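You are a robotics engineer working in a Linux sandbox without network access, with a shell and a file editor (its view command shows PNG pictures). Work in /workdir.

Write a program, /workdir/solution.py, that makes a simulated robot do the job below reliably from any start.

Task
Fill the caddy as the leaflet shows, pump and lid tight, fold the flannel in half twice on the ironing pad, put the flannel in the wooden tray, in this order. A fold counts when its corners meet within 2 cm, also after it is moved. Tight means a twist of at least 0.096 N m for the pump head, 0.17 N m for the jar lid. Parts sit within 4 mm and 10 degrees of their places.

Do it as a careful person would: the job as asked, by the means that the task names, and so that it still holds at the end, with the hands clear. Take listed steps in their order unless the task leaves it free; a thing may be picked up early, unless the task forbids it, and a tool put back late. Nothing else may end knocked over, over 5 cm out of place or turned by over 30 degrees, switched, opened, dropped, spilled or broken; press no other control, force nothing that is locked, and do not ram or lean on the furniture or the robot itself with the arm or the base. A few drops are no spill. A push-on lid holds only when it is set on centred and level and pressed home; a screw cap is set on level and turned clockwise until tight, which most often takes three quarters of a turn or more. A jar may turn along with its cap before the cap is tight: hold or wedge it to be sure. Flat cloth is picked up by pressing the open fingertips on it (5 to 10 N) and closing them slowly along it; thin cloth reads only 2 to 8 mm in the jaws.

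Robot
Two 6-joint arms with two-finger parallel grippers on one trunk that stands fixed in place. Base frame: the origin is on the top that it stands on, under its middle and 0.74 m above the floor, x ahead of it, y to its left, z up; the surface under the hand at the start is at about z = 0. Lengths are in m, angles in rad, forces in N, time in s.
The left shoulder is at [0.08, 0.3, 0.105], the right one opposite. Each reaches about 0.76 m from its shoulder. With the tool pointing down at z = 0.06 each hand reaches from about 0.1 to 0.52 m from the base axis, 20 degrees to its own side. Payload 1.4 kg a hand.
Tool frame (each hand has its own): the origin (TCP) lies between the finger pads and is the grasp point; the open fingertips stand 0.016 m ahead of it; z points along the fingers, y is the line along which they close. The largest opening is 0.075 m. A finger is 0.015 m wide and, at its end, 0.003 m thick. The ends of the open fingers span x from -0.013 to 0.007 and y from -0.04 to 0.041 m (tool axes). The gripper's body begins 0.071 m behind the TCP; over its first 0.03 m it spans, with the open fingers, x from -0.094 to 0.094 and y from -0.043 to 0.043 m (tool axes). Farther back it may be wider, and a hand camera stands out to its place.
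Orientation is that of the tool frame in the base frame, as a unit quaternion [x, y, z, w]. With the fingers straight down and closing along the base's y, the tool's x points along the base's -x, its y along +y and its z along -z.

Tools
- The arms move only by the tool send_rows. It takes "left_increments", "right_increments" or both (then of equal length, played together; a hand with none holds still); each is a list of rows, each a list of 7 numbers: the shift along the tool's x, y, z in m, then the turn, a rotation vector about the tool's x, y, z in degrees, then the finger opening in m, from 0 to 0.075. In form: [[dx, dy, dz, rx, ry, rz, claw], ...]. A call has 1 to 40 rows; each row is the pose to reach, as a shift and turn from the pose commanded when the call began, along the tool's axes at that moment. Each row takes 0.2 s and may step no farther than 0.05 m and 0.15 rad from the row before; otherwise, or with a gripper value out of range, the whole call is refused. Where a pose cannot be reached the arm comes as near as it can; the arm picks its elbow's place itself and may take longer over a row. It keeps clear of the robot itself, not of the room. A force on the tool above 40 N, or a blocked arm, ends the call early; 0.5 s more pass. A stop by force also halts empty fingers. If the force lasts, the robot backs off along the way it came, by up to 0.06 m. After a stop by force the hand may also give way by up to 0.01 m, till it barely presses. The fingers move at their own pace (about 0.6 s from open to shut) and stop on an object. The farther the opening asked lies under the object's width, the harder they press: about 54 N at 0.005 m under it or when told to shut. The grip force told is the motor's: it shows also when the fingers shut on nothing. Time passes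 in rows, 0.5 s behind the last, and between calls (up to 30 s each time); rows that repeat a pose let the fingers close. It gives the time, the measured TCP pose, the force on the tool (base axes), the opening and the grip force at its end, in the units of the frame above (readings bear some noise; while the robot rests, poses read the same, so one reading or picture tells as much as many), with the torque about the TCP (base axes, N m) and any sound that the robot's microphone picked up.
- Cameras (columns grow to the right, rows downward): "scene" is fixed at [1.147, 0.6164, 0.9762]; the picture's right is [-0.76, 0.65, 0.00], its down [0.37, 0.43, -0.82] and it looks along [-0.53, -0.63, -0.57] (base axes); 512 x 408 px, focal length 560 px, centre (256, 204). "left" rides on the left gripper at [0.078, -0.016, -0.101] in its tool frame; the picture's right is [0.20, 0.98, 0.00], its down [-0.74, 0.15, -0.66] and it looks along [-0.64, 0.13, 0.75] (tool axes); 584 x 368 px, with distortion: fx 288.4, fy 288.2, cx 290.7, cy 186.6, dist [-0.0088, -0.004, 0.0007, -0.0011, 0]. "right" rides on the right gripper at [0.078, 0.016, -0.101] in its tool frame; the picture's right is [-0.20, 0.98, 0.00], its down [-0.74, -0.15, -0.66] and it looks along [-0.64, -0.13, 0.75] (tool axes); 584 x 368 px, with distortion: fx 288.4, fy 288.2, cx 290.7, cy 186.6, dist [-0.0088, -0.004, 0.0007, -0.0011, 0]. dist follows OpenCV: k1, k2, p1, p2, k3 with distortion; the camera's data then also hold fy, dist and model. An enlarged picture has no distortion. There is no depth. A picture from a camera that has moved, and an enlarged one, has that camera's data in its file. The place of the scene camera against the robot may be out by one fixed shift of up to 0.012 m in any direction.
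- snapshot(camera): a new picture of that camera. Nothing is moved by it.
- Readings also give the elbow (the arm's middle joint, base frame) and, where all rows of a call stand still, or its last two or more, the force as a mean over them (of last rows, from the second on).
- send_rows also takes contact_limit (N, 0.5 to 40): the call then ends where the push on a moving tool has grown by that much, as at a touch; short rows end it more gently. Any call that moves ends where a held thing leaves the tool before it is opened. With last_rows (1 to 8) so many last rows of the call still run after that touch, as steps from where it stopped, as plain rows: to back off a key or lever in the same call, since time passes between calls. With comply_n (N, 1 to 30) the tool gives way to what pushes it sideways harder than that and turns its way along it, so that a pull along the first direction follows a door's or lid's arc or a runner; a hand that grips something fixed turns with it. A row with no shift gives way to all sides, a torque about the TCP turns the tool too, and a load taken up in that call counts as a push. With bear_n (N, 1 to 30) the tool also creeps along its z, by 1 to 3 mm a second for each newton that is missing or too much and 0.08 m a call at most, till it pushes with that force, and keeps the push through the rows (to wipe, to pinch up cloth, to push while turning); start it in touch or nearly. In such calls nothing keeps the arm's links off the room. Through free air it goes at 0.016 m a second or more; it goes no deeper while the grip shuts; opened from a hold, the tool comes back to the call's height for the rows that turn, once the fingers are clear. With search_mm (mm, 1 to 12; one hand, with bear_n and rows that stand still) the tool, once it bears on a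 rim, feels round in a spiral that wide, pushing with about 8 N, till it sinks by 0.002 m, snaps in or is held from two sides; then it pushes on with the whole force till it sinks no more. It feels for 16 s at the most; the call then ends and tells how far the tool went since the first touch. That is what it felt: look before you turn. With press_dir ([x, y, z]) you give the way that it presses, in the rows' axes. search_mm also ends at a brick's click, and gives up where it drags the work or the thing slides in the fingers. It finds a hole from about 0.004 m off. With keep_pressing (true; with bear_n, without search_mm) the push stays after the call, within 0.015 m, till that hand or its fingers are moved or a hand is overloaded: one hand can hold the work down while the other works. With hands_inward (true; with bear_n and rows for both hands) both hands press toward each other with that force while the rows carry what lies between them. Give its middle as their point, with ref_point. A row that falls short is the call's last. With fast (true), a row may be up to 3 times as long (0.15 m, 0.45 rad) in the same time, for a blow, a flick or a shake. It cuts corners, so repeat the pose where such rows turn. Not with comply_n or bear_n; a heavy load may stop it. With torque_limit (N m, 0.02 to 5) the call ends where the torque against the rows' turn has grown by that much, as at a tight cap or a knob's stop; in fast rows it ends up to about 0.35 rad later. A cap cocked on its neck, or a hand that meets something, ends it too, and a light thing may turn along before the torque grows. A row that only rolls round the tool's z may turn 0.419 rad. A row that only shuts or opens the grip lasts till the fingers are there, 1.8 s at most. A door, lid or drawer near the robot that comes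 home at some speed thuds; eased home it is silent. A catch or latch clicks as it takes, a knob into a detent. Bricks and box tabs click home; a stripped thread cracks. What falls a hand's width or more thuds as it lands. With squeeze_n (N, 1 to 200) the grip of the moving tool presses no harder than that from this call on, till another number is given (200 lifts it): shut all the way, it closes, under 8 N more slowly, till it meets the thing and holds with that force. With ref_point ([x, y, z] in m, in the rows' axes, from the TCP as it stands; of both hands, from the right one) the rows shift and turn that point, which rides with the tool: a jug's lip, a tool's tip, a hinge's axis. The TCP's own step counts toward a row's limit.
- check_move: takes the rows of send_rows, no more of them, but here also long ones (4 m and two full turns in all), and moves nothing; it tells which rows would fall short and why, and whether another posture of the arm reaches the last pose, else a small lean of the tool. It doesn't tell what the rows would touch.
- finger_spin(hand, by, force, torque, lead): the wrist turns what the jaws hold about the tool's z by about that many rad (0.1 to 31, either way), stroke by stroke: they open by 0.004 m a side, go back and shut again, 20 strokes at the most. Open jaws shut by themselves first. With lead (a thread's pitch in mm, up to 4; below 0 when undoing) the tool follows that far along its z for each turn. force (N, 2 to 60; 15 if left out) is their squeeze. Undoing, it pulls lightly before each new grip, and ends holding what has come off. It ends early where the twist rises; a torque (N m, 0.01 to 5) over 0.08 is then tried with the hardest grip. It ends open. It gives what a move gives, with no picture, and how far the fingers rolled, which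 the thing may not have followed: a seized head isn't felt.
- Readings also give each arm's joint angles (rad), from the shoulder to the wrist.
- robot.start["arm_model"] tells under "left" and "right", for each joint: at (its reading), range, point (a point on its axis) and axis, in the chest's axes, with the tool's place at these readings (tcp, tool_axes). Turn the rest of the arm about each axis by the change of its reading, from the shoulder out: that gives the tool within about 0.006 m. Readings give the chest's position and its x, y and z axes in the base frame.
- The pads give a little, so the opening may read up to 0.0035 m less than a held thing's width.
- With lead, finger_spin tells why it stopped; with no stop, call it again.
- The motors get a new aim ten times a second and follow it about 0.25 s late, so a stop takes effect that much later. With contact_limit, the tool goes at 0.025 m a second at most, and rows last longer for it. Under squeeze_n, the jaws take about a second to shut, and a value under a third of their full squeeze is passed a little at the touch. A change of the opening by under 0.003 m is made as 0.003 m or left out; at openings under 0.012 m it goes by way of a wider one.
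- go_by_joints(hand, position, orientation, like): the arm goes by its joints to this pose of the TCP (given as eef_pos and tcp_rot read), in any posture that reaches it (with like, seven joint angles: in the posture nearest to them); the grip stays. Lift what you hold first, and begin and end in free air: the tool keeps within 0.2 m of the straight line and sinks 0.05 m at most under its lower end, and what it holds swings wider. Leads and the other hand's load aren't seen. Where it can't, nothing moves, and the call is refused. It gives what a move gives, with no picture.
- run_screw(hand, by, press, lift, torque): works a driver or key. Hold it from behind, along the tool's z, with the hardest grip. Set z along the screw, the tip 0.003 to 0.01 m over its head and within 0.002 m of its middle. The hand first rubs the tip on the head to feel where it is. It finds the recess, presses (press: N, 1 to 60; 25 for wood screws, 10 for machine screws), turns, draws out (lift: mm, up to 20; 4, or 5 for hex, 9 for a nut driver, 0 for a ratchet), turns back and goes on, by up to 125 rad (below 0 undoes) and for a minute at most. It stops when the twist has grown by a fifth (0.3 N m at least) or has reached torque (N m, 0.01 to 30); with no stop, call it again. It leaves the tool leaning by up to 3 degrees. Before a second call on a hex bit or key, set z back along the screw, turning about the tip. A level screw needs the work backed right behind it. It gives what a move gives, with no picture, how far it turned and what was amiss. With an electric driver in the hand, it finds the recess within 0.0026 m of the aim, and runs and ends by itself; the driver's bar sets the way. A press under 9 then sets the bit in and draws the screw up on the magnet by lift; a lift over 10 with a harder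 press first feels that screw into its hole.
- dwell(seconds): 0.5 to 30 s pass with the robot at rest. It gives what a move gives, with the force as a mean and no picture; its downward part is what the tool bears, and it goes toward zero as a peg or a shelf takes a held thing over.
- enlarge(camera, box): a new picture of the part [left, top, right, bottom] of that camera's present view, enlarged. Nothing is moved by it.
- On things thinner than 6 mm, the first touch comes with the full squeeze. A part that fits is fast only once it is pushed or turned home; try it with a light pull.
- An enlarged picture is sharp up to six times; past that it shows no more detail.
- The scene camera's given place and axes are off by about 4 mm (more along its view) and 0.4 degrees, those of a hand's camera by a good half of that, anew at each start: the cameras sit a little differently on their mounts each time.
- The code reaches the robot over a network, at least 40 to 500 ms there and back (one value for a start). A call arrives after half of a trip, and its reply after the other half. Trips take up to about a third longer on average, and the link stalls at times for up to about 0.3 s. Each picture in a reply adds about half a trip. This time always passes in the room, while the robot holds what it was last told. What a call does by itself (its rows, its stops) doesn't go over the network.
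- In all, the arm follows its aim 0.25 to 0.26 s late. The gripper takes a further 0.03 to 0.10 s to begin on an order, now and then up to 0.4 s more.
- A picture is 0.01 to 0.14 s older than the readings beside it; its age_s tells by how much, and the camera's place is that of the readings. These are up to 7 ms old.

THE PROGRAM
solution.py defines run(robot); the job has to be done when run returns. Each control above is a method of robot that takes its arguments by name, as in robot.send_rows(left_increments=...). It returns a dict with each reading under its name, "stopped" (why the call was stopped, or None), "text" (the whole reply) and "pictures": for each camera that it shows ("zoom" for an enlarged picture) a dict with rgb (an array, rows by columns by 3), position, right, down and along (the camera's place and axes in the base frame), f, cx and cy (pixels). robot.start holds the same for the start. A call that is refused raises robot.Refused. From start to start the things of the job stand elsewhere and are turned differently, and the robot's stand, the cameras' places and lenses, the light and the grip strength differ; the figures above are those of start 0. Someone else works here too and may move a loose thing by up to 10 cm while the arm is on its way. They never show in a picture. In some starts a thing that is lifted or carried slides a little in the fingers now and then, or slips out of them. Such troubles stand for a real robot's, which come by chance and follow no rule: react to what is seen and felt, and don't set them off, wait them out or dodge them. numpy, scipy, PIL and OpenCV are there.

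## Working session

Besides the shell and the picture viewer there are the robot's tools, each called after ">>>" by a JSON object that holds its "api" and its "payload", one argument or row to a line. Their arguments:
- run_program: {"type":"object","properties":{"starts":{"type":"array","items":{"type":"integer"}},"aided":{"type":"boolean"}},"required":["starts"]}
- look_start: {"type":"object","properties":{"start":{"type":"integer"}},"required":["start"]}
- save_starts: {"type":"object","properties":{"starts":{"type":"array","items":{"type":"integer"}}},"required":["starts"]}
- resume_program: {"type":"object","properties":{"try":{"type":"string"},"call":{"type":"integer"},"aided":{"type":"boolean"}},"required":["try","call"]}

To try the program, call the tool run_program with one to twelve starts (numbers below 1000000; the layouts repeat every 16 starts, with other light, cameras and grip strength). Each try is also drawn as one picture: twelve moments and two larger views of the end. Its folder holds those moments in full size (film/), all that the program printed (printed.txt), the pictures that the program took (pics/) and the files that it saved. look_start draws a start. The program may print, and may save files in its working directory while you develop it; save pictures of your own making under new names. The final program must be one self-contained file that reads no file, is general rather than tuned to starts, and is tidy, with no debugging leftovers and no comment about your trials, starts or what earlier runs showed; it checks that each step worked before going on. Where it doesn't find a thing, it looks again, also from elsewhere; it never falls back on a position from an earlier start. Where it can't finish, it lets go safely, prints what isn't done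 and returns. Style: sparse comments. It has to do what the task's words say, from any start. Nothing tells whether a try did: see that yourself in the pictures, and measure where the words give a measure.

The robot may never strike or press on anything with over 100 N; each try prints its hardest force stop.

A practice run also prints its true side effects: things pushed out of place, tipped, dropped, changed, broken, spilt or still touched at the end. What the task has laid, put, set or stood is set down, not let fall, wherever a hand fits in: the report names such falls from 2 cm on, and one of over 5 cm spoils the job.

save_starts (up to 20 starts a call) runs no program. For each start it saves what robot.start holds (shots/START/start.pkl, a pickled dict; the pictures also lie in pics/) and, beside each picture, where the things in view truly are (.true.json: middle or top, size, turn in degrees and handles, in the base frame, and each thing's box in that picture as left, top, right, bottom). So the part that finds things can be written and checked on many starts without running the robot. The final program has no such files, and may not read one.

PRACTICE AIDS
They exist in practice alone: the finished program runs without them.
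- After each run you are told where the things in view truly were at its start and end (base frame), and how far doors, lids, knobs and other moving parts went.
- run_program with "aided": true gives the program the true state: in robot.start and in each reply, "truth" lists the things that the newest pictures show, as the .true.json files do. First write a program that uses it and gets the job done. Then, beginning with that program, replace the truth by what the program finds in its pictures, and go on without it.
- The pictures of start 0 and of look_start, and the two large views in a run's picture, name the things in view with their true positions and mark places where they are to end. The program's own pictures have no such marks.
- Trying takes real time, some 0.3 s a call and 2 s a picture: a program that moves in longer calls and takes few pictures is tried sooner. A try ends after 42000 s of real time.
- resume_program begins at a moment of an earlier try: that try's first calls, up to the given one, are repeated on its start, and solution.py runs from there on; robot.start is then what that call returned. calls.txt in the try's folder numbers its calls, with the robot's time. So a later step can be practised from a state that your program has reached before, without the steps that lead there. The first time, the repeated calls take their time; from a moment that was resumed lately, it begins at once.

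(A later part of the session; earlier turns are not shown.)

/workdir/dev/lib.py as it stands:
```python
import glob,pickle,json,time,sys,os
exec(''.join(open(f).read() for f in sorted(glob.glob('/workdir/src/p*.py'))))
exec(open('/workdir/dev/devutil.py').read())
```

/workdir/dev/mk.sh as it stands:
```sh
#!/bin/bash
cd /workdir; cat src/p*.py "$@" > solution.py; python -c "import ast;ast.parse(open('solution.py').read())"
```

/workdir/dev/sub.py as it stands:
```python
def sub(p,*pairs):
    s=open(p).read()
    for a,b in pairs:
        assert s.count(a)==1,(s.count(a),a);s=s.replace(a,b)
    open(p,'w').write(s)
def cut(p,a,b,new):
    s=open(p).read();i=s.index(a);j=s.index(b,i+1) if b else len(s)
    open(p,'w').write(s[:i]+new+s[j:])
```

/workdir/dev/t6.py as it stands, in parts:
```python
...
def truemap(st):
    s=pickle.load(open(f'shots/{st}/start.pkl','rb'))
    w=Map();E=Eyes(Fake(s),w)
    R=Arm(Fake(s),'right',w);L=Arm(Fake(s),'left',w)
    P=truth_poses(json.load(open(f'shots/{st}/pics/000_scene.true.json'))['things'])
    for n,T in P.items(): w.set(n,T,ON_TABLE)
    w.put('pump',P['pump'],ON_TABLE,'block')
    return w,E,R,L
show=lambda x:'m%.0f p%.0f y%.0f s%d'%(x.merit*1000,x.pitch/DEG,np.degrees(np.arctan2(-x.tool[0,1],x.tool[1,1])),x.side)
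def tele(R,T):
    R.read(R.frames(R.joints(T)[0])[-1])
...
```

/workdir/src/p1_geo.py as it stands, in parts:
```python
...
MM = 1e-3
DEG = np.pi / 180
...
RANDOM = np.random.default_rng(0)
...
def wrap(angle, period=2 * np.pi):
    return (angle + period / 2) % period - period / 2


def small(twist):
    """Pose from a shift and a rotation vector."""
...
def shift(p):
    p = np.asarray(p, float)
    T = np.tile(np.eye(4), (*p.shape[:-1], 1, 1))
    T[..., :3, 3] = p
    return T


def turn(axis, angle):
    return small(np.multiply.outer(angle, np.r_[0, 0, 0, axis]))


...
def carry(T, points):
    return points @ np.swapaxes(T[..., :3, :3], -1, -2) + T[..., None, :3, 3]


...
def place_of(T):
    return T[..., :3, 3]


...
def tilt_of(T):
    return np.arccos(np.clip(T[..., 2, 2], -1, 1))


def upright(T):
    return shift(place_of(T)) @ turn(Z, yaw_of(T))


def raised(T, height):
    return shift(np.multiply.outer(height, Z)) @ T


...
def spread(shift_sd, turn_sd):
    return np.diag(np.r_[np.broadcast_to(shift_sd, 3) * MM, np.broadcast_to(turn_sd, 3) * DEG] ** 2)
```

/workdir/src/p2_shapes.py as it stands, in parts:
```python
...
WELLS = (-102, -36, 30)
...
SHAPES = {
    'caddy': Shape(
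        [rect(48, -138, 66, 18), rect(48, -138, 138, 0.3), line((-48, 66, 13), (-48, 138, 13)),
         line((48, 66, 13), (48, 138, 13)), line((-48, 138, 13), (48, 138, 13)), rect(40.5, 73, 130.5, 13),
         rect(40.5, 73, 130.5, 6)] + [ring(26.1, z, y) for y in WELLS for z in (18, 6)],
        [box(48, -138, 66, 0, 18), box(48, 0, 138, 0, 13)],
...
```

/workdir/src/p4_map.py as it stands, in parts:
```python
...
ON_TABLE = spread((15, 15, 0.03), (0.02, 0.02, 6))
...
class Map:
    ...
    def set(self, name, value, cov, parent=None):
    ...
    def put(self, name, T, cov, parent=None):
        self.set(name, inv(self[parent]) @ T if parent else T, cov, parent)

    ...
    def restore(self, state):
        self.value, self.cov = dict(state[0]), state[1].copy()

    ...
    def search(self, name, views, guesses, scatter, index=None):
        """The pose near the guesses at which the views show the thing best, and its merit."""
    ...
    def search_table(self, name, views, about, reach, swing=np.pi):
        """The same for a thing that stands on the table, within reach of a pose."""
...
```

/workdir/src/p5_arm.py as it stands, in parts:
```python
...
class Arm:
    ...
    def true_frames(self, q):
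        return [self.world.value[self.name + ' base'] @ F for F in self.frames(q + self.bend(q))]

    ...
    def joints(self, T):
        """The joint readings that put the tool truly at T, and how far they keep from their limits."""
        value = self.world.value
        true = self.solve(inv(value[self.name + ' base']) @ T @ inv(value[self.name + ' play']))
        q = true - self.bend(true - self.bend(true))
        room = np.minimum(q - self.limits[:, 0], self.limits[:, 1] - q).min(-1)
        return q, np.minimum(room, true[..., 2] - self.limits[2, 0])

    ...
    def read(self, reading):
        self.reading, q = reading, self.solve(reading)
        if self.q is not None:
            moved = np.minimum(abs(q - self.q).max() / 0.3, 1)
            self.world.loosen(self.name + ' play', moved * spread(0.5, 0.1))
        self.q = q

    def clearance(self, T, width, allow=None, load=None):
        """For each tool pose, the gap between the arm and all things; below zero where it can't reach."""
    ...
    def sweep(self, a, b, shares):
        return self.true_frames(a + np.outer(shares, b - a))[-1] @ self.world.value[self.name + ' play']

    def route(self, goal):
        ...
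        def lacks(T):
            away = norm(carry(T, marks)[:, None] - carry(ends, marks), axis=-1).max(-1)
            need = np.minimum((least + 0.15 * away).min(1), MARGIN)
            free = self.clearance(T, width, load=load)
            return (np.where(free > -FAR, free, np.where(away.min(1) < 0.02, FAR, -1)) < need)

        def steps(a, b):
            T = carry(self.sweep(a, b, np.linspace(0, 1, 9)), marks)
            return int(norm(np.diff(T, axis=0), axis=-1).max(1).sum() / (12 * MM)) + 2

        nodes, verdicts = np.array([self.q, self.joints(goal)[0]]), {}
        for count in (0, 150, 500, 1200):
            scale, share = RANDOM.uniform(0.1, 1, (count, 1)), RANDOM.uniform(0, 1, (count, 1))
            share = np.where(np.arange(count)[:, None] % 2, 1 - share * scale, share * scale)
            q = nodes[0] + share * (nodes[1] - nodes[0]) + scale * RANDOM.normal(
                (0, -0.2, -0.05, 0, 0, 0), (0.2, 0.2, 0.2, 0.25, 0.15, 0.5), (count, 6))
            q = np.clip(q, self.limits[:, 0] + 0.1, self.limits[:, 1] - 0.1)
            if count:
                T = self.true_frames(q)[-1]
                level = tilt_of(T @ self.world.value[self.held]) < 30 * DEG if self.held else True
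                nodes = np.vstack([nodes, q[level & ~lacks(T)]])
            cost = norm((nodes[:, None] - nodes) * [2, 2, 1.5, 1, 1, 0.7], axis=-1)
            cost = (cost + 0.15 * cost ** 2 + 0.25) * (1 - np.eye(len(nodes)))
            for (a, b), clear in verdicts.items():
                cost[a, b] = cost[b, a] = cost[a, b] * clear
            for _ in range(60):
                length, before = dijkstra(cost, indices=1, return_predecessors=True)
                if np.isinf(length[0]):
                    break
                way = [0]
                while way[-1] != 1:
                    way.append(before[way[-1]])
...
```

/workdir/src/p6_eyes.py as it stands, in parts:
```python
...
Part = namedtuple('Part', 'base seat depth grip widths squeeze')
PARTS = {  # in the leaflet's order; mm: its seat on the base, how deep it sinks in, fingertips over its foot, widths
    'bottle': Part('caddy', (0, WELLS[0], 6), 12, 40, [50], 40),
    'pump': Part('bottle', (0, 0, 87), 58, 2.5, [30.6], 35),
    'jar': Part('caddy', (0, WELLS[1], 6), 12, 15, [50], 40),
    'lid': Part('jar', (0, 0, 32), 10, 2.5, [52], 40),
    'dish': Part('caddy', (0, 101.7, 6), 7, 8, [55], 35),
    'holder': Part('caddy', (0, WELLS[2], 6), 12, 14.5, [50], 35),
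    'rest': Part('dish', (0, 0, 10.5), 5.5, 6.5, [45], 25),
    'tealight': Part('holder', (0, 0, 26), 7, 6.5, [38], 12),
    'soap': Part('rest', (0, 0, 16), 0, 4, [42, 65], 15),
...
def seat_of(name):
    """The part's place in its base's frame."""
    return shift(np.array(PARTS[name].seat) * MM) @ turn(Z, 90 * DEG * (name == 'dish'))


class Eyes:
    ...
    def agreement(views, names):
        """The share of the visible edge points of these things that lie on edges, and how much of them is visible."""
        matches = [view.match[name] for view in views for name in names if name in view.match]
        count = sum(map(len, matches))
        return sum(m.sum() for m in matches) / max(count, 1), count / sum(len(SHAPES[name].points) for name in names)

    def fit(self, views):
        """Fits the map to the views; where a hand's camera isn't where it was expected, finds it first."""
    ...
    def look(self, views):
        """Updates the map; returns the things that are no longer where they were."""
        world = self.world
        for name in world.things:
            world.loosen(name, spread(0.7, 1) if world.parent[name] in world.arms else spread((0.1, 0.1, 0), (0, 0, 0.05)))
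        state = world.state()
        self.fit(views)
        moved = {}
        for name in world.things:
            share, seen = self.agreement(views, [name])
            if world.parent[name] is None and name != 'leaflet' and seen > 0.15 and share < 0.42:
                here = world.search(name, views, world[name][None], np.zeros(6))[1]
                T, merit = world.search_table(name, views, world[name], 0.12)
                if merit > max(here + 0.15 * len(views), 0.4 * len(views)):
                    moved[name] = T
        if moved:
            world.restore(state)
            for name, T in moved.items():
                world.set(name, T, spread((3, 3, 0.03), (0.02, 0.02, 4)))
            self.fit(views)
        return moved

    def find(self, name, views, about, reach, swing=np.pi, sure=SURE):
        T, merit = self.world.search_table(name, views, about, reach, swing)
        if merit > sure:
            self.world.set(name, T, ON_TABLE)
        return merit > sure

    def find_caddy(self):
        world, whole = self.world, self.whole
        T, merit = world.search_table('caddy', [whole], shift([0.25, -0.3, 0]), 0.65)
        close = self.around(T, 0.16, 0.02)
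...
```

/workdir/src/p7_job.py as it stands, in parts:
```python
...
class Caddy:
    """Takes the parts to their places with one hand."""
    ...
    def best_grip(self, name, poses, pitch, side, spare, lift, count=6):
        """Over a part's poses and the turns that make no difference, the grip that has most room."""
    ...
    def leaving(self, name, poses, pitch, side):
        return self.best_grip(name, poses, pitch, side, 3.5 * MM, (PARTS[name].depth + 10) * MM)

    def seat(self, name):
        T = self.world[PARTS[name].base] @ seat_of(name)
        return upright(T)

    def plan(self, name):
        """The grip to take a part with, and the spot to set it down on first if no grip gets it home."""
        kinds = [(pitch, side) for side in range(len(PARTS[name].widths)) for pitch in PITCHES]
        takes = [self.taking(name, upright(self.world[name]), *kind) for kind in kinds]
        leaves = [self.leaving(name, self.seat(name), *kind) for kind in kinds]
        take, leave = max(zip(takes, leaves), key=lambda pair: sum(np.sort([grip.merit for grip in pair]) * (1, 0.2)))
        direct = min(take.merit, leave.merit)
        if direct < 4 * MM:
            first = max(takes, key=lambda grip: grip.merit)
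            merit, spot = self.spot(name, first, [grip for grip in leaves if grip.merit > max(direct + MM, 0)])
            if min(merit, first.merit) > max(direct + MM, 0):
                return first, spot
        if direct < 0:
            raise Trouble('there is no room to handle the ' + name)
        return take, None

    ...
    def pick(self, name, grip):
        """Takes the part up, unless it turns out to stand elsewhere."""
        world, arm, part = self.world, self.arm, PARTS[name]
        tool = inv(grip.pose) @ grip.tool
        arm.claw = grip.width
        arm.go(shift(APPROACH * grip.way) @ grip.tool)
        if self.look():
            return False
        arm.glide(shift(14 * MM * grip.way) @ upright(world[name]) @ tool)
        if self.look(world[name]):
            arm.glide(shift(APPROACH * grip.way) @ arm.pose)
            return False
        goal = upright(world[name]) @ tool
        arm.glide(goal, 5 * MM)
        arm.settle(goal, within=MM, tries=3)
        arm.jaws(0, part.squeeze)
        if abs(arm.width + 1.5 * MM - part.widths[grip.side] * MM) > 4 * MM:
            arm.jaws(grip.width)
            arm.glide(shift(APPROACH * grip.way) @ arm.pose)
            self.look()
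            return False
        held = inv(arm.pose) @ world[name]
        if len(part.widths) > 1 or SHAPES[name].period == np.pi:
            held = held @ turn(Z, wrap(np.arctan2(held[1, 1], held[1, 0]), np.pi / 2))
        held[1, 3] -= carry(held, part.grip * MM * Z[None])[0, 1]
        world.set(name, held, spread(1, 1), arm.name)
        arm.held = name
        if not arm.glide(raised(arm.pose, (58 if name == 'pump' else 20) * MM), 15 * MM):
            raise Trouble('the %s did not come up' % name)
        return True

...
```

```bash
cd /workdir && python - <<'E'
import sys; sys.path.insert(0,'dev')
from sub import sub,cut
sub('src/p6_eyes.py',("""    'dish': Part('caddy', (0, 101.7, 6), 7, 8, [55], 35),
    'holder': Part('caddy', (0, WELLS[2], 6), 12, 14.5, [50], 35),
""","""    'holder': Part('caddy', (0, WELLS[2], 6), 12, 14.5, [50], 35),
    'dish': Part('caddy', (0, 101.7, 6), 7, 8, [55], 35),
"""))
cut('src/p6_eyes.py',"        moved = {}","    def find(self",'''        moved = {}
        for name in world.things:
            share, seen = self.agreement(views, [name])
            if name != 'leaflet' and seen > 0.12 and share < 0.42:
                here = world.search(name, views, world[name][None], np.zeros(6))[1]
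                T, merit = self.relocate(name, views)
                if merit > max(here + 0.12 * len(views), 0.4 * len(views)):
                    moved[name] = T
        if moved:
            world.restore(state)
            for name, T in moved.items():
                parent = world.parent[name]
                world.put(name, T, spread(2, 3) if parent else spread((3, 3, 0.03), (0.02, 0.02, 4)), parent)
            self.fit(views)
        return [name for name in moved if world.parent[name] is None]

    def relocate(self, name, views):
        world = self.world
        if world.parent[name] is None:
            return world.search_table(name, views, world[name], 0.12)
        scatter = np.r_[[3 * MM] * 3, [7 * DEG] * 2, 7 * DEG * (SHAPES[name].period > 0)]
        return world.search(name, views, world[name] @ small(RANDOM.normal(size=(900, 6)) * scatter), scatter / 2)

''')
sub('src/p7_job.py',
("""            first = max(takes, key=lambda grip: grip.merit)
""","""            for skew in (0, 10 * DEG, 18 * DEG):
                if skew and SHAPES[name].period == np.pi:
                    turned = upright(self.world[name]) @ turn(Z, np.array([-skew, skew]))
                    takes += [self.best_grip(name, turned, *kind, 9 * MM, 15 * MM) for kind in kinds]
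                first = max(takes, key=lambda grip: grip.merit)
                if first.merit > 6 * MM:
                    break
"""),
("        tool = inv(grip.pose) @ grip.tool\n","        tool = inv(upright(world[name])) @ grip.tool\n"),
("abs(arm.width + 1.5 * MM - part.widths[grip.side] * MM) > 4 * MM:","not part.widths[grip.side] * MM - 5 * MM < arm.width < grip.width - 7 * MM:"),
("""        if len(part.widths) > 1 or SHAPES[name].period == np.pi:
            held = held @ turn(Z, wrap(np.arctan2(held[1, 1], held[1, 0]), np.pi / 2))
""","""        skew = wrap(np.arctan2(held[1, 1], held[1, 0]), np.pi / 2) * (SHAPES[name].period == np.pi)
        held = held @ turn(Z, 0.7 * skew)
"""),
("world.set(name, held, spread(1, 1), arm.name)","world.set(name, held, spread(1, (1, 1, 1 + abs(skew) / DEG / 2)), arm.name)"),
)
E
python dev/t6.py 0 1 2 3 4 5 6 7 8 9 10 11 12 13 14 15 2>&1 | grep -E "start|FAIL|Troub|m-|m[0-5] |^[0-9]|dish" | cut -c1-140; dev/mk.sh dev/devutil.py dev/shim.py
```

```text
start 0 [ 0.23  -0.615  0.   ] [ 0.059 -0.654  0.   ] ['13(0.0s)', '9(0.0s)', '9(0.0s)', '11(0.0s)']
  dish     m10 p38 y-83 s0 -> m10 p38 y2 s0 [ 0.433  -0.6398  0.    ] 11(0.0s) 18(0.0s)
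  dish     m10 p15 y2 s0 -> m8 p15 y-0 s0  6(0.0s) 18(0.2s)
5.5278074741363525
start 1 [ 0.18  -0.665  0.   ] [-0.06  -0.607  0.   ] ['14(0.0s)', '9(0.0s)', '9(0.0s)', '11(0.0s)']
  dish     m9 p45 y-81 s0 -> m9 p45 y-2 s0 [ 0.2824 -0.6007  0.    ] 12(0.0s) 21(0.2s)
  dish     m11 p7 y-12 s0 -> m8 p7 y-0 s0  8(0.0s) 10(0.4s)
7.005447626113892
start 2 [ 0.23  -0.615  0.   ] [-0.012 -0.643  0.   ] ['13(0.0s)', '9(0.0s)', '9(0.0s)', '11(0.0s)']
FAIL [0.0191 0.015 ] [-0.6145  0.5183  1.2387  1.3906  0.0121 -1.3125] (array([-1.0014,  0.4317,  1.3028,  1.408 ,  0.0176, -1.7867]), np.fl
  dish     m7 p38 y-89 s0 -> m10 p38 y-83 s0 [ 0.3343 -0.7242  0.    ] 11(0.0s) 8(0.0s)
FAIL [0.0139 0.0115] [-0.9843  0.9618  0.4764  1.4854  0.1731  0.6246] (array([-0.8969, -0.0034,  1.8687,  1.1157, -0.1873, -0.8826]), np.fl
  dish     m10 p15 y-93 s0 -> m8 p15 y-0 s0  6(0.0s) 0(3.6s)
13.682313442230225
start 3 [ 0.23  -0.615  0.   ] [-0.015 -0.64   0.   ] ['13(0.0s)', '9(0.0s)', '9(0.0s)', '11(0.0s)']
  dish     m8 p38 y-92 s0 -> m10 p38 y-82 s0 [ 0.3584 -0.704   0.    ] 11(0.0s) 7(0.0s)
FAIL [0.0174 0.0115] [-0.923   0.9284  0.5429  1.4339  0.1416  0.4861] (array([-0.8963, -0.0027,  1.8692,  1.1144, -0.1873, -0.882 ]), np.fl
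  dish     m11 p15 y-82 s0 -> m8 p15 y-0 s0  6(0.0s) 0(4.1s)
10.153084516525269
start 4 [ 0.23  -0.615  0.   ] [ 0.022 -0.671  0.   ] ['13(0.0s)', '9(0.0s)', '9(0.0s)', '11(0.0s)']
FAIL [0.0193 0.015 ] [-0.6382  0.3968  1.4184  1.3333  0.0125 -1.4496] (array([-1.0015,  0.4321,  1.3025,  1.4079,  0.0176, -1.7868]), np.fl
  dish     m7 p52 y-99 s0 -> m7 p52 y-2 s0 [ 0.4781 -0.5804  0.    ] 11(0.0s) 21(0.1s)
  dish     m11 p15 y-12 s0 -> m8 p15 y-0 s0  8(0.0s) 13(0.2s)
10.403427839279175
start 5 [ 0.23  -0.615  0.   ] [ 0.002 -0.656  0.   ] ['13(0.0s)', '9(0.0s)', '9(0.0s)', '11(0.0s)']
  dish     m9 p38 y-80 s0 -> m7 p38 y-0 s0  11(0.0s) 23(0.4s)
4.641021013259888
start 6 [ 0.23  -0.615  0.   ] [ 0.065 -0.688  0.   ] ['13(0.0s)', '9(0.0s)', '9(0.0s)', '11(0.0s)']
FAIL [0.0199 0.015 ] [-0.6044  0.3906  1.428   1.3304  0.0119 -1.6515] (array([-1.0018,  0.4318,  1.303 ,  1.4077,  0.0176, -1.7871]), np.fl
  dish     m9 p45 y-86 s0 -> m9 p45 y-109 s0 [ 0.3971 -0.583   0.    ] 11(0.0s) 10(0.1s)
FAIL [0.0109 0.0117] [-0.5985  0.6488  1.0597  1.4382  0.0118 -1.833 ] (array([-0.7759,  0.1661,  1.7093,  1.2737,  0.0147, -0.7758]), np.fl
  dish     m10 p0 y71 s0 -> m9 p0 y-0 s0  33(0.1s) 0(3.5s)
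12.759494066238403
start 7 [ 0.23  -0.615  0.   ] [ 0.011 -0.652  0.   ] ['13(0.0s)', '9(0.0s)', '9(0.0s)', '11(0.0s)']
  dish     m7 p45 y-91 s0 -> m9 p45 y-64 s0 [ 0.3603 -0.7027  0.    ] 11(0.0s) 11(0.1s)
  dish     m11 p15 y-64 s0 -> m8 p15 y-0 s0  7(0.0s) 18(0.3s)
6.476600646972656
start 8 [ 0.23  -0.615  0.   ] [ 0.011 -0.67   0.   ] ['13(0.0s)', '9(0.0s)', '9(0.0s)', '11(0.0s)']
  dish     m7 p38 y-84 s0 -> m7 p38 y-0 s0  11(0.0s) 20(0.3s)
4.582338809967041
start 9 [ 0.18  -0.665  0.   ] [-0.083 -0.624  0.   ] ['13(0.0s)', '9(0.0s)', '9(0.0s)', '11(0.0s)']
FAIL [0.0165 0.0117] [-0.9638  0.9216  0.6765  0.9205  0.272   0.3409] (array([-1.3859,  0.2235,  1.5739,  0.8172, -0.4006, -0.6298]), np.fl
  dish     m5 p45 y-97 s0 -> m6 p45 y-0 s0  11(0.0s) 28(0.4s)
9.726532697677612
start 10 [ 0.18  -0.665  0.   ] [-0.031 -0.724  0.   ] ['13(0.0s)', '9(0.0s)', '9(0.0s)', '11(0.0s)']
  dish     m9 p45 y-86 s0 -> m9 p45 y-21 s0 [ 0.3244 -0.6305  0.    ] 12(0.0s) 16(0.1s)
  dish     m11 p0 y-21 s0 -> m9 p0 y-0 s0  9(0.0s) 13(0.1s)
6.803090810775757
start 11 [ 0.23  -0.615  0.   ] [ 0.048 -0.641  0.   ] ['13(0.0s)', '9(0.0s)', '9(0.0s)', '11(0.0s)']
  dish     m7 p38 y-92 s0 -> m10 p38 y-55 s0 [ 0.3621 -0.7109  0.    ] 11(0.0s) 8(0.0s)
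  dish     m11 p15 y-65 s0 -> m8 p15 y-0 s0  6(0.0s) 24(0.4s)
6.362596750259399
start 12 [ 0.18  -0.665  0.   ] [-0.034 -0.693  0.   ] ['12(0.0s)', '9(0.0s)', '9(0.0s)', '11(0.0s)']
FAIL [0.02  0.015] [-0.7989  0.3597  1.4678  1.3191  0.015  -1.6628] (array([-1.1741,  0.5133,  1.1765,  1.4487,  0.0193, -1.9594]), np.floa
  dish     m10 p38 y-78 s0 -> m10 p38 y-123 s0 [ 0.3645 -0.6762  0.    ] 11(0.0s) 12(0.0s)
FAIL [0.018  0.0117] [-0.7971  0.8689  0.6743  1.5991  0.015  -1.7982] (array([-1.004 ,  0.1909,  1.675 ,  1.279 ,  0.0177, -1.0039]), np.fl
  dish     m10 p0 y57 s0 -> m9 p0 y-0 s0  33(0.1s) 0(3.8s)
13.939332008361816
start 13 [ 0.23  -0.615  0.   ] [ 0.05  -0.693  0.   ] ['13(0.0s)', '9(0.0s)', '9(0.0s)', '11(0.0s)']
  dish     m9 p45 y-90 s0 -> m9 p45 y-26 s0 [ 0.337 -0.549  0.   ] 11(0.0s) 18(0.1s)
  dish     m9 p7 y-26 s0 -> m8 p7 y-0 s0  8(0.0s) 10(0.1s)
8.159693479537964
start 14 [ 0.23  -0.615  0.   ] [-0.006 -0.641  0.   ] ['13(0.0s)', '9(0.0s)', '9(0.0s)', '11(0.0s)']
  dish     m7 p38 y-86 s0 -> m10 p38 y-99 s0 [ 0.3329 -0.5765  0.    ] 14(0.1s) 8(0.0s)
  dish     m12 p0 y-109 s0 -> m9 p0 y-0 s0  8(0.0s) 21(0.1s)
6.889840602874756
start 15 [ 0.18  -0.665  0.   ] [ 0.008 -0.746  0.   ] ['13(0.0s)', '9(0.0s)', '9(0.0s)', '11(0.0s)']
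  dish     m8 p45 y-93 s0 -> m9 p45 y-62 s0 [ 0.3271 -0.736   0.    ] 11(0.0s) 10(0.1s)
  dish     m11 p15 y-62 s0 -> m8 p15 y-0 s0  7(0.0s) 21(0.6s)
6.500679969787598
```

```bash
cd /workdir && cat > dev/t7.py <<'E'
__name__='x';exec(open('dev/t6.py').read())
w,E,R,L=truemap(2);C=Caddy(w,E,R)
for n in list(PARTS)[:2]:
    w.set(n,seat_of(n),ON_TABLE,PARTS[n].base)
    if n=='pump': w.put(n,shift(place_of(w[n])),ON_TABLE,'bottle')
n='jar';a,_=C.plan(n);R.claw=R.width=a.width;tele(R,a.tool);w.put(n,w[n],ON_TABLE,'right');R.held=n;tele(R,raised(a.tool,.02))
b=C.leaving(n,C.seat(n),a.pitch,0);G=raised(b.tool,.028)
load=carry(w.value[n],SHAPES[n].skin)
print(show(a),show(b),len(load))
for h in (0,.01,.02,.03,.04):
    qa,qb=R.joints(raised(R.pose,h))[0],R.joints(raised(G,h))[0]
    T=R.sweep(qa,qb,np.linspace(0,1,12));print(R.clearance(T,R.width,load=load)*1000)
E
python dev/t7.py
```

```text
m12 p0 y40 s0 m11 p0 y45 s0 173
[ 19.0873   7.6981  -0.5482  -6.4466 -12.6607 -12.3433  -5.5948   0.8876  12.3998  13.6174  14.8174  14.9674]
[20.2971  7.8165  0.3846 -4.9515 -4.0644 -7.2099 -1.4696  6.4355 17.7561 22.     22.     16.0002]
[20.3217  8.1678  3.7366  2.2556 -3.5697 -5.334  -1.4657  6.7402 18.6288 22.     22.     16.0002]
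[22.     14.6304  9.5462  3.426   1.3486  2.644   3.9191  9.1555 21.0265 22.     22.     16.0002]
[22.     19.2262 13.7595 10.734  11.3455 12.6406 13.9157 16.9498 22.     22.     22.     16.5248]
```

```bash
cd /workdir && python - <<'E'
import sys; sys.path.insert(0,'dev')
from sub import sub,cut
cut('src/p5_arm.py',"        nodes, verdicts = ","            cost = norm(",'''        nodes, verdicts = np.array([self.q, self.joints(goal)[0]]), {}
        for count in (0, 0, 0, 60, 200, 500):
            if count:
                share = RANDOM.uniform(-0.3, 1.3, (count, 1)).clip(0, 1)
                q = RANDOM.uniform(0.2, 1, (count, 1)) * RANDOM.normal(0, (0.2, 0.15, 0.2, 0.25, 0.15, 0.5), (count, 6))
                q[:, 1] -= RANDOM.uniform(0.1, 0.5, count)
            else:
                share, q = np.array([[0], [0.5], [1]]).repeat(2, 0), np.zeros((6, 6))
                q[:, 1] = -0.012 * (len(verdicts) > 0) * (len(nodes) + 5 + np.tile([0, 5], 3)) ** 1.15
            q = np.clip(q + nodes[0] + share * (nodes[1] - nodes[0]), self.limits[:, 0] + 0.1, self.limits[:, 1] - 0.1)
            T = self.true_frames(q)[-1]
            level = tilt_of(T @ self.world.value[self.held]) < 30 * DEG if self.held else True
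            nodes = np.vstack([nodes, q[level & ~lacks(T)]])
''')
cut('src/p5_arm.py',"        for count in (0, 0, 0, 60","            q = np.clip(q + nodes",'''        for count in (0, 60, 200, 500):
            share = RANDOM.uniform(-0.3, 1.3, (count, 1)).clip(0, 1)
            q = RANDOM.uniform(0.2, 1, (count, 1)) * RANDOM.normal(0, (0.2, 0.15, 0.2, 0.25, 0.15, 0.5), (count, 6))
            q[:, 1] -= RANDOM.uniform(0.1, 0.5, count)
            if not count:
                share, q = np.repeat([[0], [0.5], [1]], 4, 0), np.outer(np.tile([0.1, 0.2, 0.3, 0.42], 3), -np.eye(6)[1])
''')
E
python dev/t6.py 0 1 2 3 4 5 6 7 8 9 10 11 12 13 14 15 2>&1 | grep -E "FAIL|Troub|m-|m[0-5] |^[0-9]|\([1-9]" | cut -c1-140; dev/mk.sh dev/devutil.py dev/shim.py
```

```text
5.547662973403931
6.352901935577393
5.706437110900879
5.652680397033691
6.1312689781188965
4.457191228866577
5.082440137863159
5.331032037734985
3.8754844665527344
  dish     m5 p45 y-97 s0 -> m6 p45 y-0 s0  14(0.0s) 23(0.1s)
3.707327127456665
6.016796827316284
5.047049522399902
5.921245098114014
5.742413282394409
6.0864338874816895
4.543624401092529
```

>>> {"api": "run_program", "payload": {
  "starts": [2],
  "aided": true
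}}

```text
start 2: the program ran to its end; ended at 446 s after 324 calls; force stops 0; side effects: none; picture: runs/008_start2/film.png
truly, at the start (base frame, m): dispenser bottle middle [0.325, -0.729, 0.049], turned 102.0 degrees; hand cream jar middle [0.349, -0.558, 0.021], turned 85.0 degrees; tealight holder middle [0.42, -0.645, 0.017], turned 90.0 degrees; red tealight middle [0.42, -0.585, 0.008], turned 90.0 degrees; amber glass shade middle [0.433, -0.519, 0.028], turned 72.0 degrees; soap dish middle [0.504, -0.678, 0.008], turned 171.0 degrees; slatted soap rest middle [0.344, -0.487, 0.008], turned 85.0 degrees; honey soap middle [0.51, -0.549, 0.011], turned -178.0 degrees; pump head middle [0.345, -0.637, 0.051], turned 105.0 degrees; jar lid middle [0.416, -0.758, 0.007], turned 69.0 degrees; flannel middle [0.319, -0.263, 0.025], its own corners [[0.473, -0.4, 0.026], [0.458, -0.119, 0.027], [0.174, -0.13, 0.025], [0.19, -0.411, 0.025]], 100% lying open; ironing pad top [0.321, -0.264, 0.022], turned 91.0 degrees; wooden tray top [0.23, 0.053, 0.005], turned 79.0 degrees; bamboo caddy middle [0.23, -0.615, 0.009], turned 90.0 degrees; pump block middle [0.339, -0.638, 0.027], turned 105.0 degrees; caddy leaflet middle [-0.012, -0.643, 0.133], turned 91.0 degrees
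truly, at the end (base frame, m): dispenser bottle middle [0.23, -0.717, 0.055], turned 94.0 degrees; hand cream jar middle [0.229, -0.652, 0.027], turned -58.0 degrees; tealight holder middle [0.231, -0.585, 0.023], turned 60.0 degrees; red tealight middle [0.231, -0.584, 0.04], turned 83.0 degrees; amber glass shade middle [0.231, -0.585, 0.06], turned -160.0 degrees; soap dish middle [0.231, -0.514, 0.014], turned -91.0 degrees; slatted soap rest middle [0.231, -0.515, 0.025], turned 89.0 degrees; honey soap middle [0.231, -0.515, 0.044], turned 89.0 degrees; pump head middle [0.345, -0.637, 0.051], turned 105.0 degrees; jar lid middle [0.416, -0.758, 0.007], turned 69.0 degrees; flannel middle [0.319, -0.263, 0.025], its own corners [[0.473, -0.4, 0.026], [0.458, -0.119, 0.027], [0.174, -0.13, 0.025], [0.19, -0.411, 0.025]], 100% lying open; ironing pad top [0.321, -0.264, 0.022], turned 91.0 degrees; wooden tray top [0.23, 0.053, 0.005], turned 79.0 degrees; bamboo caddy middle [0.23, -0.615, 0.009], turned 90.0 degrees; pump block middle [0.339, -0.638, 0.027], turned 105.0 degrees; caddy leaflet middle [-0.012, -0.643, 0.133], turned 91.0 degrees
```

```bash
cd /workdir && cut -c1-230 runs/008_start2/log.txt | head -90
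```

```text
[0 0] > survey
[3 13]    send_rows 15 {} r p[ 313.  -286.9  182.9] F[-0.7 -1.2 -1. ] M[ 0.   -0.07  0.05] w75.0 g0  right joints allow a turn about the tool's z of: [1.047, -3.142]
[5 13] look#1 cpu 0.4  cad10 bot8 lid8 dis8 res9 hol9 tea7 jar7 soa7 blo9 sha7 pum8 pad10 lea10 || cad9 lid7 dis6 res10 hol7 tea2 jar7 soa8 blo5 sha7 pad10 lea8 fin10 ERR caddy[-2 -2  0]
[6 13] look#2 cpu 0.7  cad10 bot8 lid8 dis8 res9 hol9 tea7 jar7 soa7 blo9 sha7 pum8 pad10 lea10 || cad9 lid7 dis6 res10 hol7 tea2 jar7 soa8 blo6 sha7 pad10 lea8 fin10 || cad10 bot8 lid9 dis8 res9 hol8 tea8 jar8 soa10 blo9 sha8 pum
[7 13] > find_nozzle
[7 13] < find_nozzle 0.7395553690520471 cpu 0.9
[7 13] < survey None cpu 10.0
[7 13] > install bottle
[7 13] > plan bottle
[7 13] < plan Grip(m11.4 pitch22 yaw-105 side0 way[0. 0. 1.]) None cpu 0.2
[7 13] > pick bottle
[8 22]    send_rows 19 {} r p[ 322.4 -740.   111.4] F[-6.4  7.9 -4. ] M[ 0.01 -0.11  0.08] w62.0 g0  right joints allow a turn about the tool's z of: [1.222, -2.967]
[10 22] look#3 cpu 0.3  cad9 bot7 lid8 blo10 pum4 lea9 fin10 || cad10 bot8 lid8 dis8 res9 hol9 tea7 jar7 soa7 blo9 sha7 pad10 lea9 ERR caddy[-2 -2  0]
[11 25]    send_rows 4 {} r p[ 319.5 -741.8   76.1] F[ 3.1 -3.3  1.1] M[0.04 0.01 0.02] w62.0 g0  right joints allow a turn about the tool's z of: [1.222, -2.967]
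[13 25] look#4 cpu 0.2  cad9 bot7 lid8 blo10 pum7 lea10 fin10 || cad9 bot10 lid8 hol9 jar7 blo9 ERR caddy[-2 -2  0]
[14 28]    send_rows 4 {} r p[ 318.9 -743.7   70.3] F[ 3.5 -6.1  1.7] M[0.05 0.01 0.01] w62.0 g0  right joints allow a turn about the tool's z of: [1.222, -2.967]
[15 29]    send_rows 1 {} r p[ 318.  -743.3   65.3] F[-2.6  4.4 -1.7] M[ 0.03  0.02 -0.01] w62.0 g0  right joints allow a turn about the tool's z of: [1.222, -2.967]
[16 30]    send_rows 1 {} r p[ 318.2 -743.7   66.7] F[-1.8  3.8 -1.5] M[-0.06  0.   -0.05] w62.0 g0  right joints allow a turn about the tool's z of: [1.222, -2.967]
[17 32]    send_rows 2 {'squeeze_n': 40} r p[ 318.7 -744.2   69.8] F[0.7 0.6 1.4] M[0.05 0.01 0.  ] w49.4 g39  right joints allow a turn about the tool's z of: [1.222, -2.967]
[18 33]    send_rows 4 {} r p[ 317.1 -741.7   88.1] F[-2.4  4.4 -2.9] M[-0.04 -0.01  0.  ] w49.4 g40  right joints allow a turn about the tool's z of: [1.222, -2.967]
[18 33] < pick True cpu 0.7
[18 33] > bring bottle 0.012
[19 36]    send_rows 9 {} r p[ 224.6 -733.3  100. ] F[ 0.9 -1.4 -1.9] M[ 0.01 -0.02  0.02] w49.4 g40  right joints allow a turn about the tool's z of: [1.222, -2.967]
[21 36] look#5 cpu 0.3  cad9 bot7 lea9 || cad9 bot8 lid7 dis8 res9 hol8 tea8 jar7 soa7 blo9 sha7 pum7 pad10 ERR caddy[-2 -2  0]
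[22 39]    send_rows 4 {} r p[ 222.4 -732.7   90.7] F[ 0.5 -2.1  0.1] M[0.01 0.   0.03] w49.4 g40  right joints allow a turn about the tool's z of: [1.222, -2.967]
[24 39] look#6 cpu 0.1  cad9 bot8 lea9 || cad9 bot9 lea6 ERR 
[25 41]    send_rows 1 {} r p[ 223.4 -732.3   91.1] F[-0.8  0.9 -3.1] M[-0.03 -0.04  0.05] w49.4 g39  right joints allow a turn about the tool's z of: [1.222, -2.967]
[26 42]    send_rows 1 {} r p[ 224.7 -732.8   91.6] F[-1.  -0.3 -1.4] M[0.03 0.01 0.05] w49.4 g39  right joints allow a turn about the tool's z of: [1.222, -2.967]
[27 43]    send_rows 1 {} r p[ 224.8 -733.2   90.9] F[ 1.8 -2.9  0. ] M[ 0.03  0.04 -0.01] w49.4 g40  right joints allow a turn about the tool's z of: [1.222, -2.967]
[28 44]    send_rows 1 {} r p[ 224.  -731.8   90.4] F[ 0.2  0.8 -2. ] M[ 0.   -0.02  0.07] w49.4 g39  right joints allow a turn about the tool's z of: [1.222, -2.967]
[29 45]    send_rows 1 {} r p[ 224.5 -731.7   90.5] F[-0.1  0.2 -1.1] M[-0.03  0.    0.02] w49.4 g39  right joints allow a turn about the tool's z of: [1.222, -2.967]
[30 46]    send_rows 1 {} r p[ 225.1 -732.1   91.6] F[ 0.2 -1.1 -1.8] M[-0.02  0.   -0.02] w49.4 g40  right joints allow a turn about the tool's z of: [1.222, -2.967]
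[32 46] look#7 cpu 0.1  cad9 bot7 lea10 || cad9 bot9 lea6 ERR 
[33 49]    send_rows 1 {} r p[ 225.6 -732.    91.5] F[ 0.5 -0.8 -0.9] M[0.   0.01 0.  ] w49.4 g40  right joints allow a turn about the tool's z of: [1.222, -2.967]
[34 50]    send_rows 1 {} r p[ 225.4 -732.2   91.6] F[ 0.6 -0.9 -0.4] M[ 0.03 -0.01  0.01] w49.4 g40  right joints allow a turn about the tool's z of: [1.222, -2.967]
[35 51]    send_rows 1 {} r p[ 225.3 -731.4   91.3] F[ 0.  -2.1 -0.8] M[0.02 0.01 0.  ] w49.4 g40  right joints allow a turn about the tool's z of: [1.222, -2.967]
[36 53]    send_rows 8 {'contact_limit': 9} r p[ 225.2 -732.    77. ] F[-0.2 -1.4  0.6] M[ 0.08 -0.02  0.03] w49.4 g40  right joints allow a turn about the tool's z of: [1.222, -2.967]
[36 53] < bring 0.0007607760272233576 cpu 0.9
[36 53] > release bottle caddy
[37 55]    send_rows 2 {} r p[ 225.3 -732.    77.1] F[-0.1  0.  -0.8] M[ 0.03 -0.01  0.03] w57.4 g0  right joints allow a turn about the tool's z of: [1.222, -2.967]
[38 56]    send_rows 5 {} r p[ 226.5 -732.4  122.9] F[ 0.1  1.8 -1.2] M[-0.02 -0.03 -0.03] w57.4 g0  right joints allow a turn about the tool's z of: [1.222, -2.967]
[40 56] look#8 cpu 0.2  cad8 bot8 lea9 fin10 || cad9 bot9 lea8 ERR bottle[-2 -2  0]
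[40 56] < release None cpu 0.2
[40 56] < install None cpu 2.0
[40 56] > install jar
[40 56] > plan jar
[40 56] < plan Grip(m11.9 pitch7 yaw53 side0 way[0. 0. 1.]) None cpu 0.3
[40 56] > pick jar
[41 65]    send_rows 31 {} r p[ 347.3 -573.6   86. ] F[-1.5  1.3 -1. ] M[-0.02  0.01 -0.05] w62.4 g0  right joints allow a turn about the tool's z of: [3.84, -0.349]
[43 65] look#9 cpu 0.4  cad10 dis6 res9 hol7 tea3 jar6 soa7 blo9 sha6 pum5 pad10 tra8 fin10 || cad9 bot7 lid7 dis8 res9 hol9 tea8 jar8 soa7 blo9 sha6 pum8 pad10 lea9 ERR bottle[-2 -2  0]
[44 68]    send_rows 4 {} r p[ 346.3 -569.2   48.6] F[ 0.7 -0.3  1.3] M[ 0.    0.01 -0.03] w62.4 g0  right joints allow a turn about the tool's z of: [3.84, -0.349]
[46 68] look#10 cpu 0.3  cad9 dis6 res9 hol8 tea3 jar6 soa6 blo10 sha6 pum8 pad7 tra10 fin10 || cad8 hol9 tea7 jar5 blo10 sha8 pum7 ERR 
[47 72]    send_rows 5 {} r p[ 348.8 -571.9   35.4] F[ 0.  -0.6  0. ] M[ 0.    0.03 -0.01] w62.4 g0  right joints allow a turn about the tool's z of: [3.84, -0.349]
[48 73]    send_rows 1 {} r p[ 348.5 -570.4   32.3] F[ 2.5 -3.7  0.9] M[0.05 0.02 0.05] w62.4 g0  right joints allow a turn about the tool's z of: [3.84, -0.349]
[49 74]    send_rows 1 {} r p[ 347.5 -570.7   31.6] F[-0.7  0.6 -0.2] M[-0.01 -0.05 -0.02] w62.4 g0  right joints allow a turn about the tool's z of: [3.84, -0.349]
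[50 75]    send_rows 1 {} r p[ 347.4 -569.6   34.2] F[ 4.  -4.4 -0.8] M[-0.03 -0.05  0.05] w62.4 g0  right joints allow a turn about the tool's z of: [3.84, -0.349]
[51 76]    send_rows 2 {'squeeze_n': 40} r p[ 345.4 -569.2   33.9] F[-1.6  0.6 -0.4] M[-0.01 -0.01 -0.01] w49.0 g38  right joints allow a turn about the tool's z of: [3.84, -0.349]
[52 78]    send_rows 4 {} r p[ 344.1 -568.2   47.9] F[ 0.1 -0.1 -2.2] M[-0.01 -0.04 -0.03] w49.0 g38  right joints allow a turn about the tool's z of: [3.84, -0.349]
[52 78] < pick True cpu 0.9
[52 78] > bring jar 0.012
[53 84]    send_rows 27 {} r p[ 226.7 -666.5   78.7] F[-0.1  0.4 -1.1] M[0.03 0.04 0.  ] w49.0 g39  right joints allow a turn about the tool's z of: [1.571, -2.618]
[55 84] look#11 cpu 0.3  cad9 bot6 lid7 jar8 blo10 pum7 lea9 || cad10 bot7 lid7 dis8 res10 hol9 tea8 jar3 soa8 blo10 sha7 pum7 pad10 ERR bottle[-2 -2  0] jar[-2 -2 -1]
[56 88]    send_rows 5 {} r p[ 223.2 -669.9   61.2] F[-0.9  1.2 -0.6] M[ 0.02 -0.05 -0.01] w49.0 g38  right joints allow a turn about the tool's z of: [1.571, -2.618]
[58 88] look#12 cpu 0.2  cad9 bot2 lid8 jar7 blo10 pum9 lea8 || cad9 bot8 jar10 blo10 pum8 ERR bottle[-2 -2  0] jar[-2 -2  0]
[59 90]    send_rows 1 {} r p[ 223.5 -669.9   59. ] F[-1.   1.5 -0.9] M[-0.03 -0.04  0.  ] w49.0 g38  right joints allow a turn about the tool's z of: [1.571, -2.618]
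[60 92]    send_rows 8 {'contact_limit': 9} r p[ 223.5 -671.2   44.5] F[-0.5  0.9  0.6] M[-0.02 -0.02  0.01] w49.0 g38  right joints allow a turn about the tool's z of: [1.571, -2.618]
[60 92] < bring 0.0002801083754334615 cpu 0.8
[60 92] > release jar caddy
[61 94]    send_rows 2 {} r p[ 224.2 -672.3   44. ] F[ 0.2 -1.1  0.1] M[-0.01  0.    0.01] w57.0 g0  right joints allow a turn about the tool's z of: [1.571, -2.618]
[62 96]    send_rows 5 {} r p[ 224.2 -669.5   83.7] F[-0.2 -0.3 -0.3] M[-0.04 -0.02 -0.01] w57.0 g0  right joints allow a turn about the tool's z of: [1.571, -2.618]
[64 96] look#13 cpu 0.3  cad9 bot6 lid7 jar8 blo10 pum7 lea8 fin10 || cad8 bot8 jar9 blo10 pum8 ERR bottle[-2 -2  0] jar[-1 -2 -1]
[64 96] < release None cpu 0.3
[64 96] < install None cpu 2.4
[64 96] > install holder
[64 96] > plan holder
[64 96] < plan Grip(m11.2 pitch15 yaw-30 side0 way[0. 0. 1.]) None cpu 0.3
[64 96] > pick holder
[65 101]    send_rows 15 {} r p[ 415.  -659.6   93.9] F[-5.9  6.8 -3. ] M[-0.02 -0.06 -0.05] w62.0 g0  right joints allow a turn about the tool's z of: [2.269, -1.745]
[67 101] look#14 cpu 0.3  lid8 dis6 hol7 tea3 soa9 blo8 sha8 pum4 fin10 || cad9 bot8 lid8 dis8 hol9 tea8 jar8 soa7 blo9 sha8 pum6 pad10 lea9 ERR bottle[-2 -2  0] jar[-1 -2 -1] caddy[-2 -2  0]
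[68 104]    send_rows 4 {} r p[ 413.7 -657.    46.8] F[-6.6  6.4 -1.9] M[ 0.01 -0.05 -0.01] w62.0 g0  right joints allow a turn about the tool's z of: [2.269, -1.745]
[70 104] look#15 cpu 1.7 MOVED ['tealight'] lid8 dis5 hol8 tea8 soa9 blo10 sha9 pum6 fin10 || cad8 lid10 dis9 hol9 soa9 blo9 pum7 ERR bottle[-2 -2  0] jar[-1 -2 -1] caddy[-2 -2  0]
[71 109]    send_rows 4 {} r p[ 414.6 -658.3   95.3] F[ 3.3 -2.5  0.5] M[ 0.01  0.   -0.04] w62.0 g0  right joints allow a turn about the tool's z of: [2.269, -1.745]
[71 109] < pick False cpu 2.2
[71 109] > plan holder
[71 109] < plan Grip(m10.9 pitch15 yaw-37 side0 way[0. 0. 1.]) None cpu 0.3
[71 109] > pick holder
[72 111]    send_rows 4 {} r p[ 416.3 -656.7   80.7] F[ 2.7 -2.6  0.8] M[0.04 0.01 0.01] w62.0 g0  right joints allow a turn about the tool's z of: [2.269, -1.92]
[74 111] look#16 cpu 0.4  lid8 dis5 hol8 tea7 soa9 blo9 sha9 pum5 fin10 || cad9 bot8 lid8 dis8 hol9 tea2 jar8 soa7 blo9 sha10 pum6 pad10 lea9 ERR bottle[-2 -2  0] jar[-1 -2 -1] caddy[-2 -2  0]
[75 113]    send_rows 2 {} r p[ 415.9 -659.6   50.3] F[ 4.3 -4.7  1.2] M[0.03 0.04 0.03] w62.0 g0  right joints allow a turn about the tool's z of: [2.269, -1.92]
[77 113] look#17 cpu 0.2  lid6 dis6 hol8 tea8 soa9 blo9 sha10 pum6 fin10 || cad8 lid10 dis9 hol9 soa9 blo10 sha10 pum6 ERR bottle[-2 -2  0] jar[-1 -2 -1] caddy[-2 -2  0]
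```

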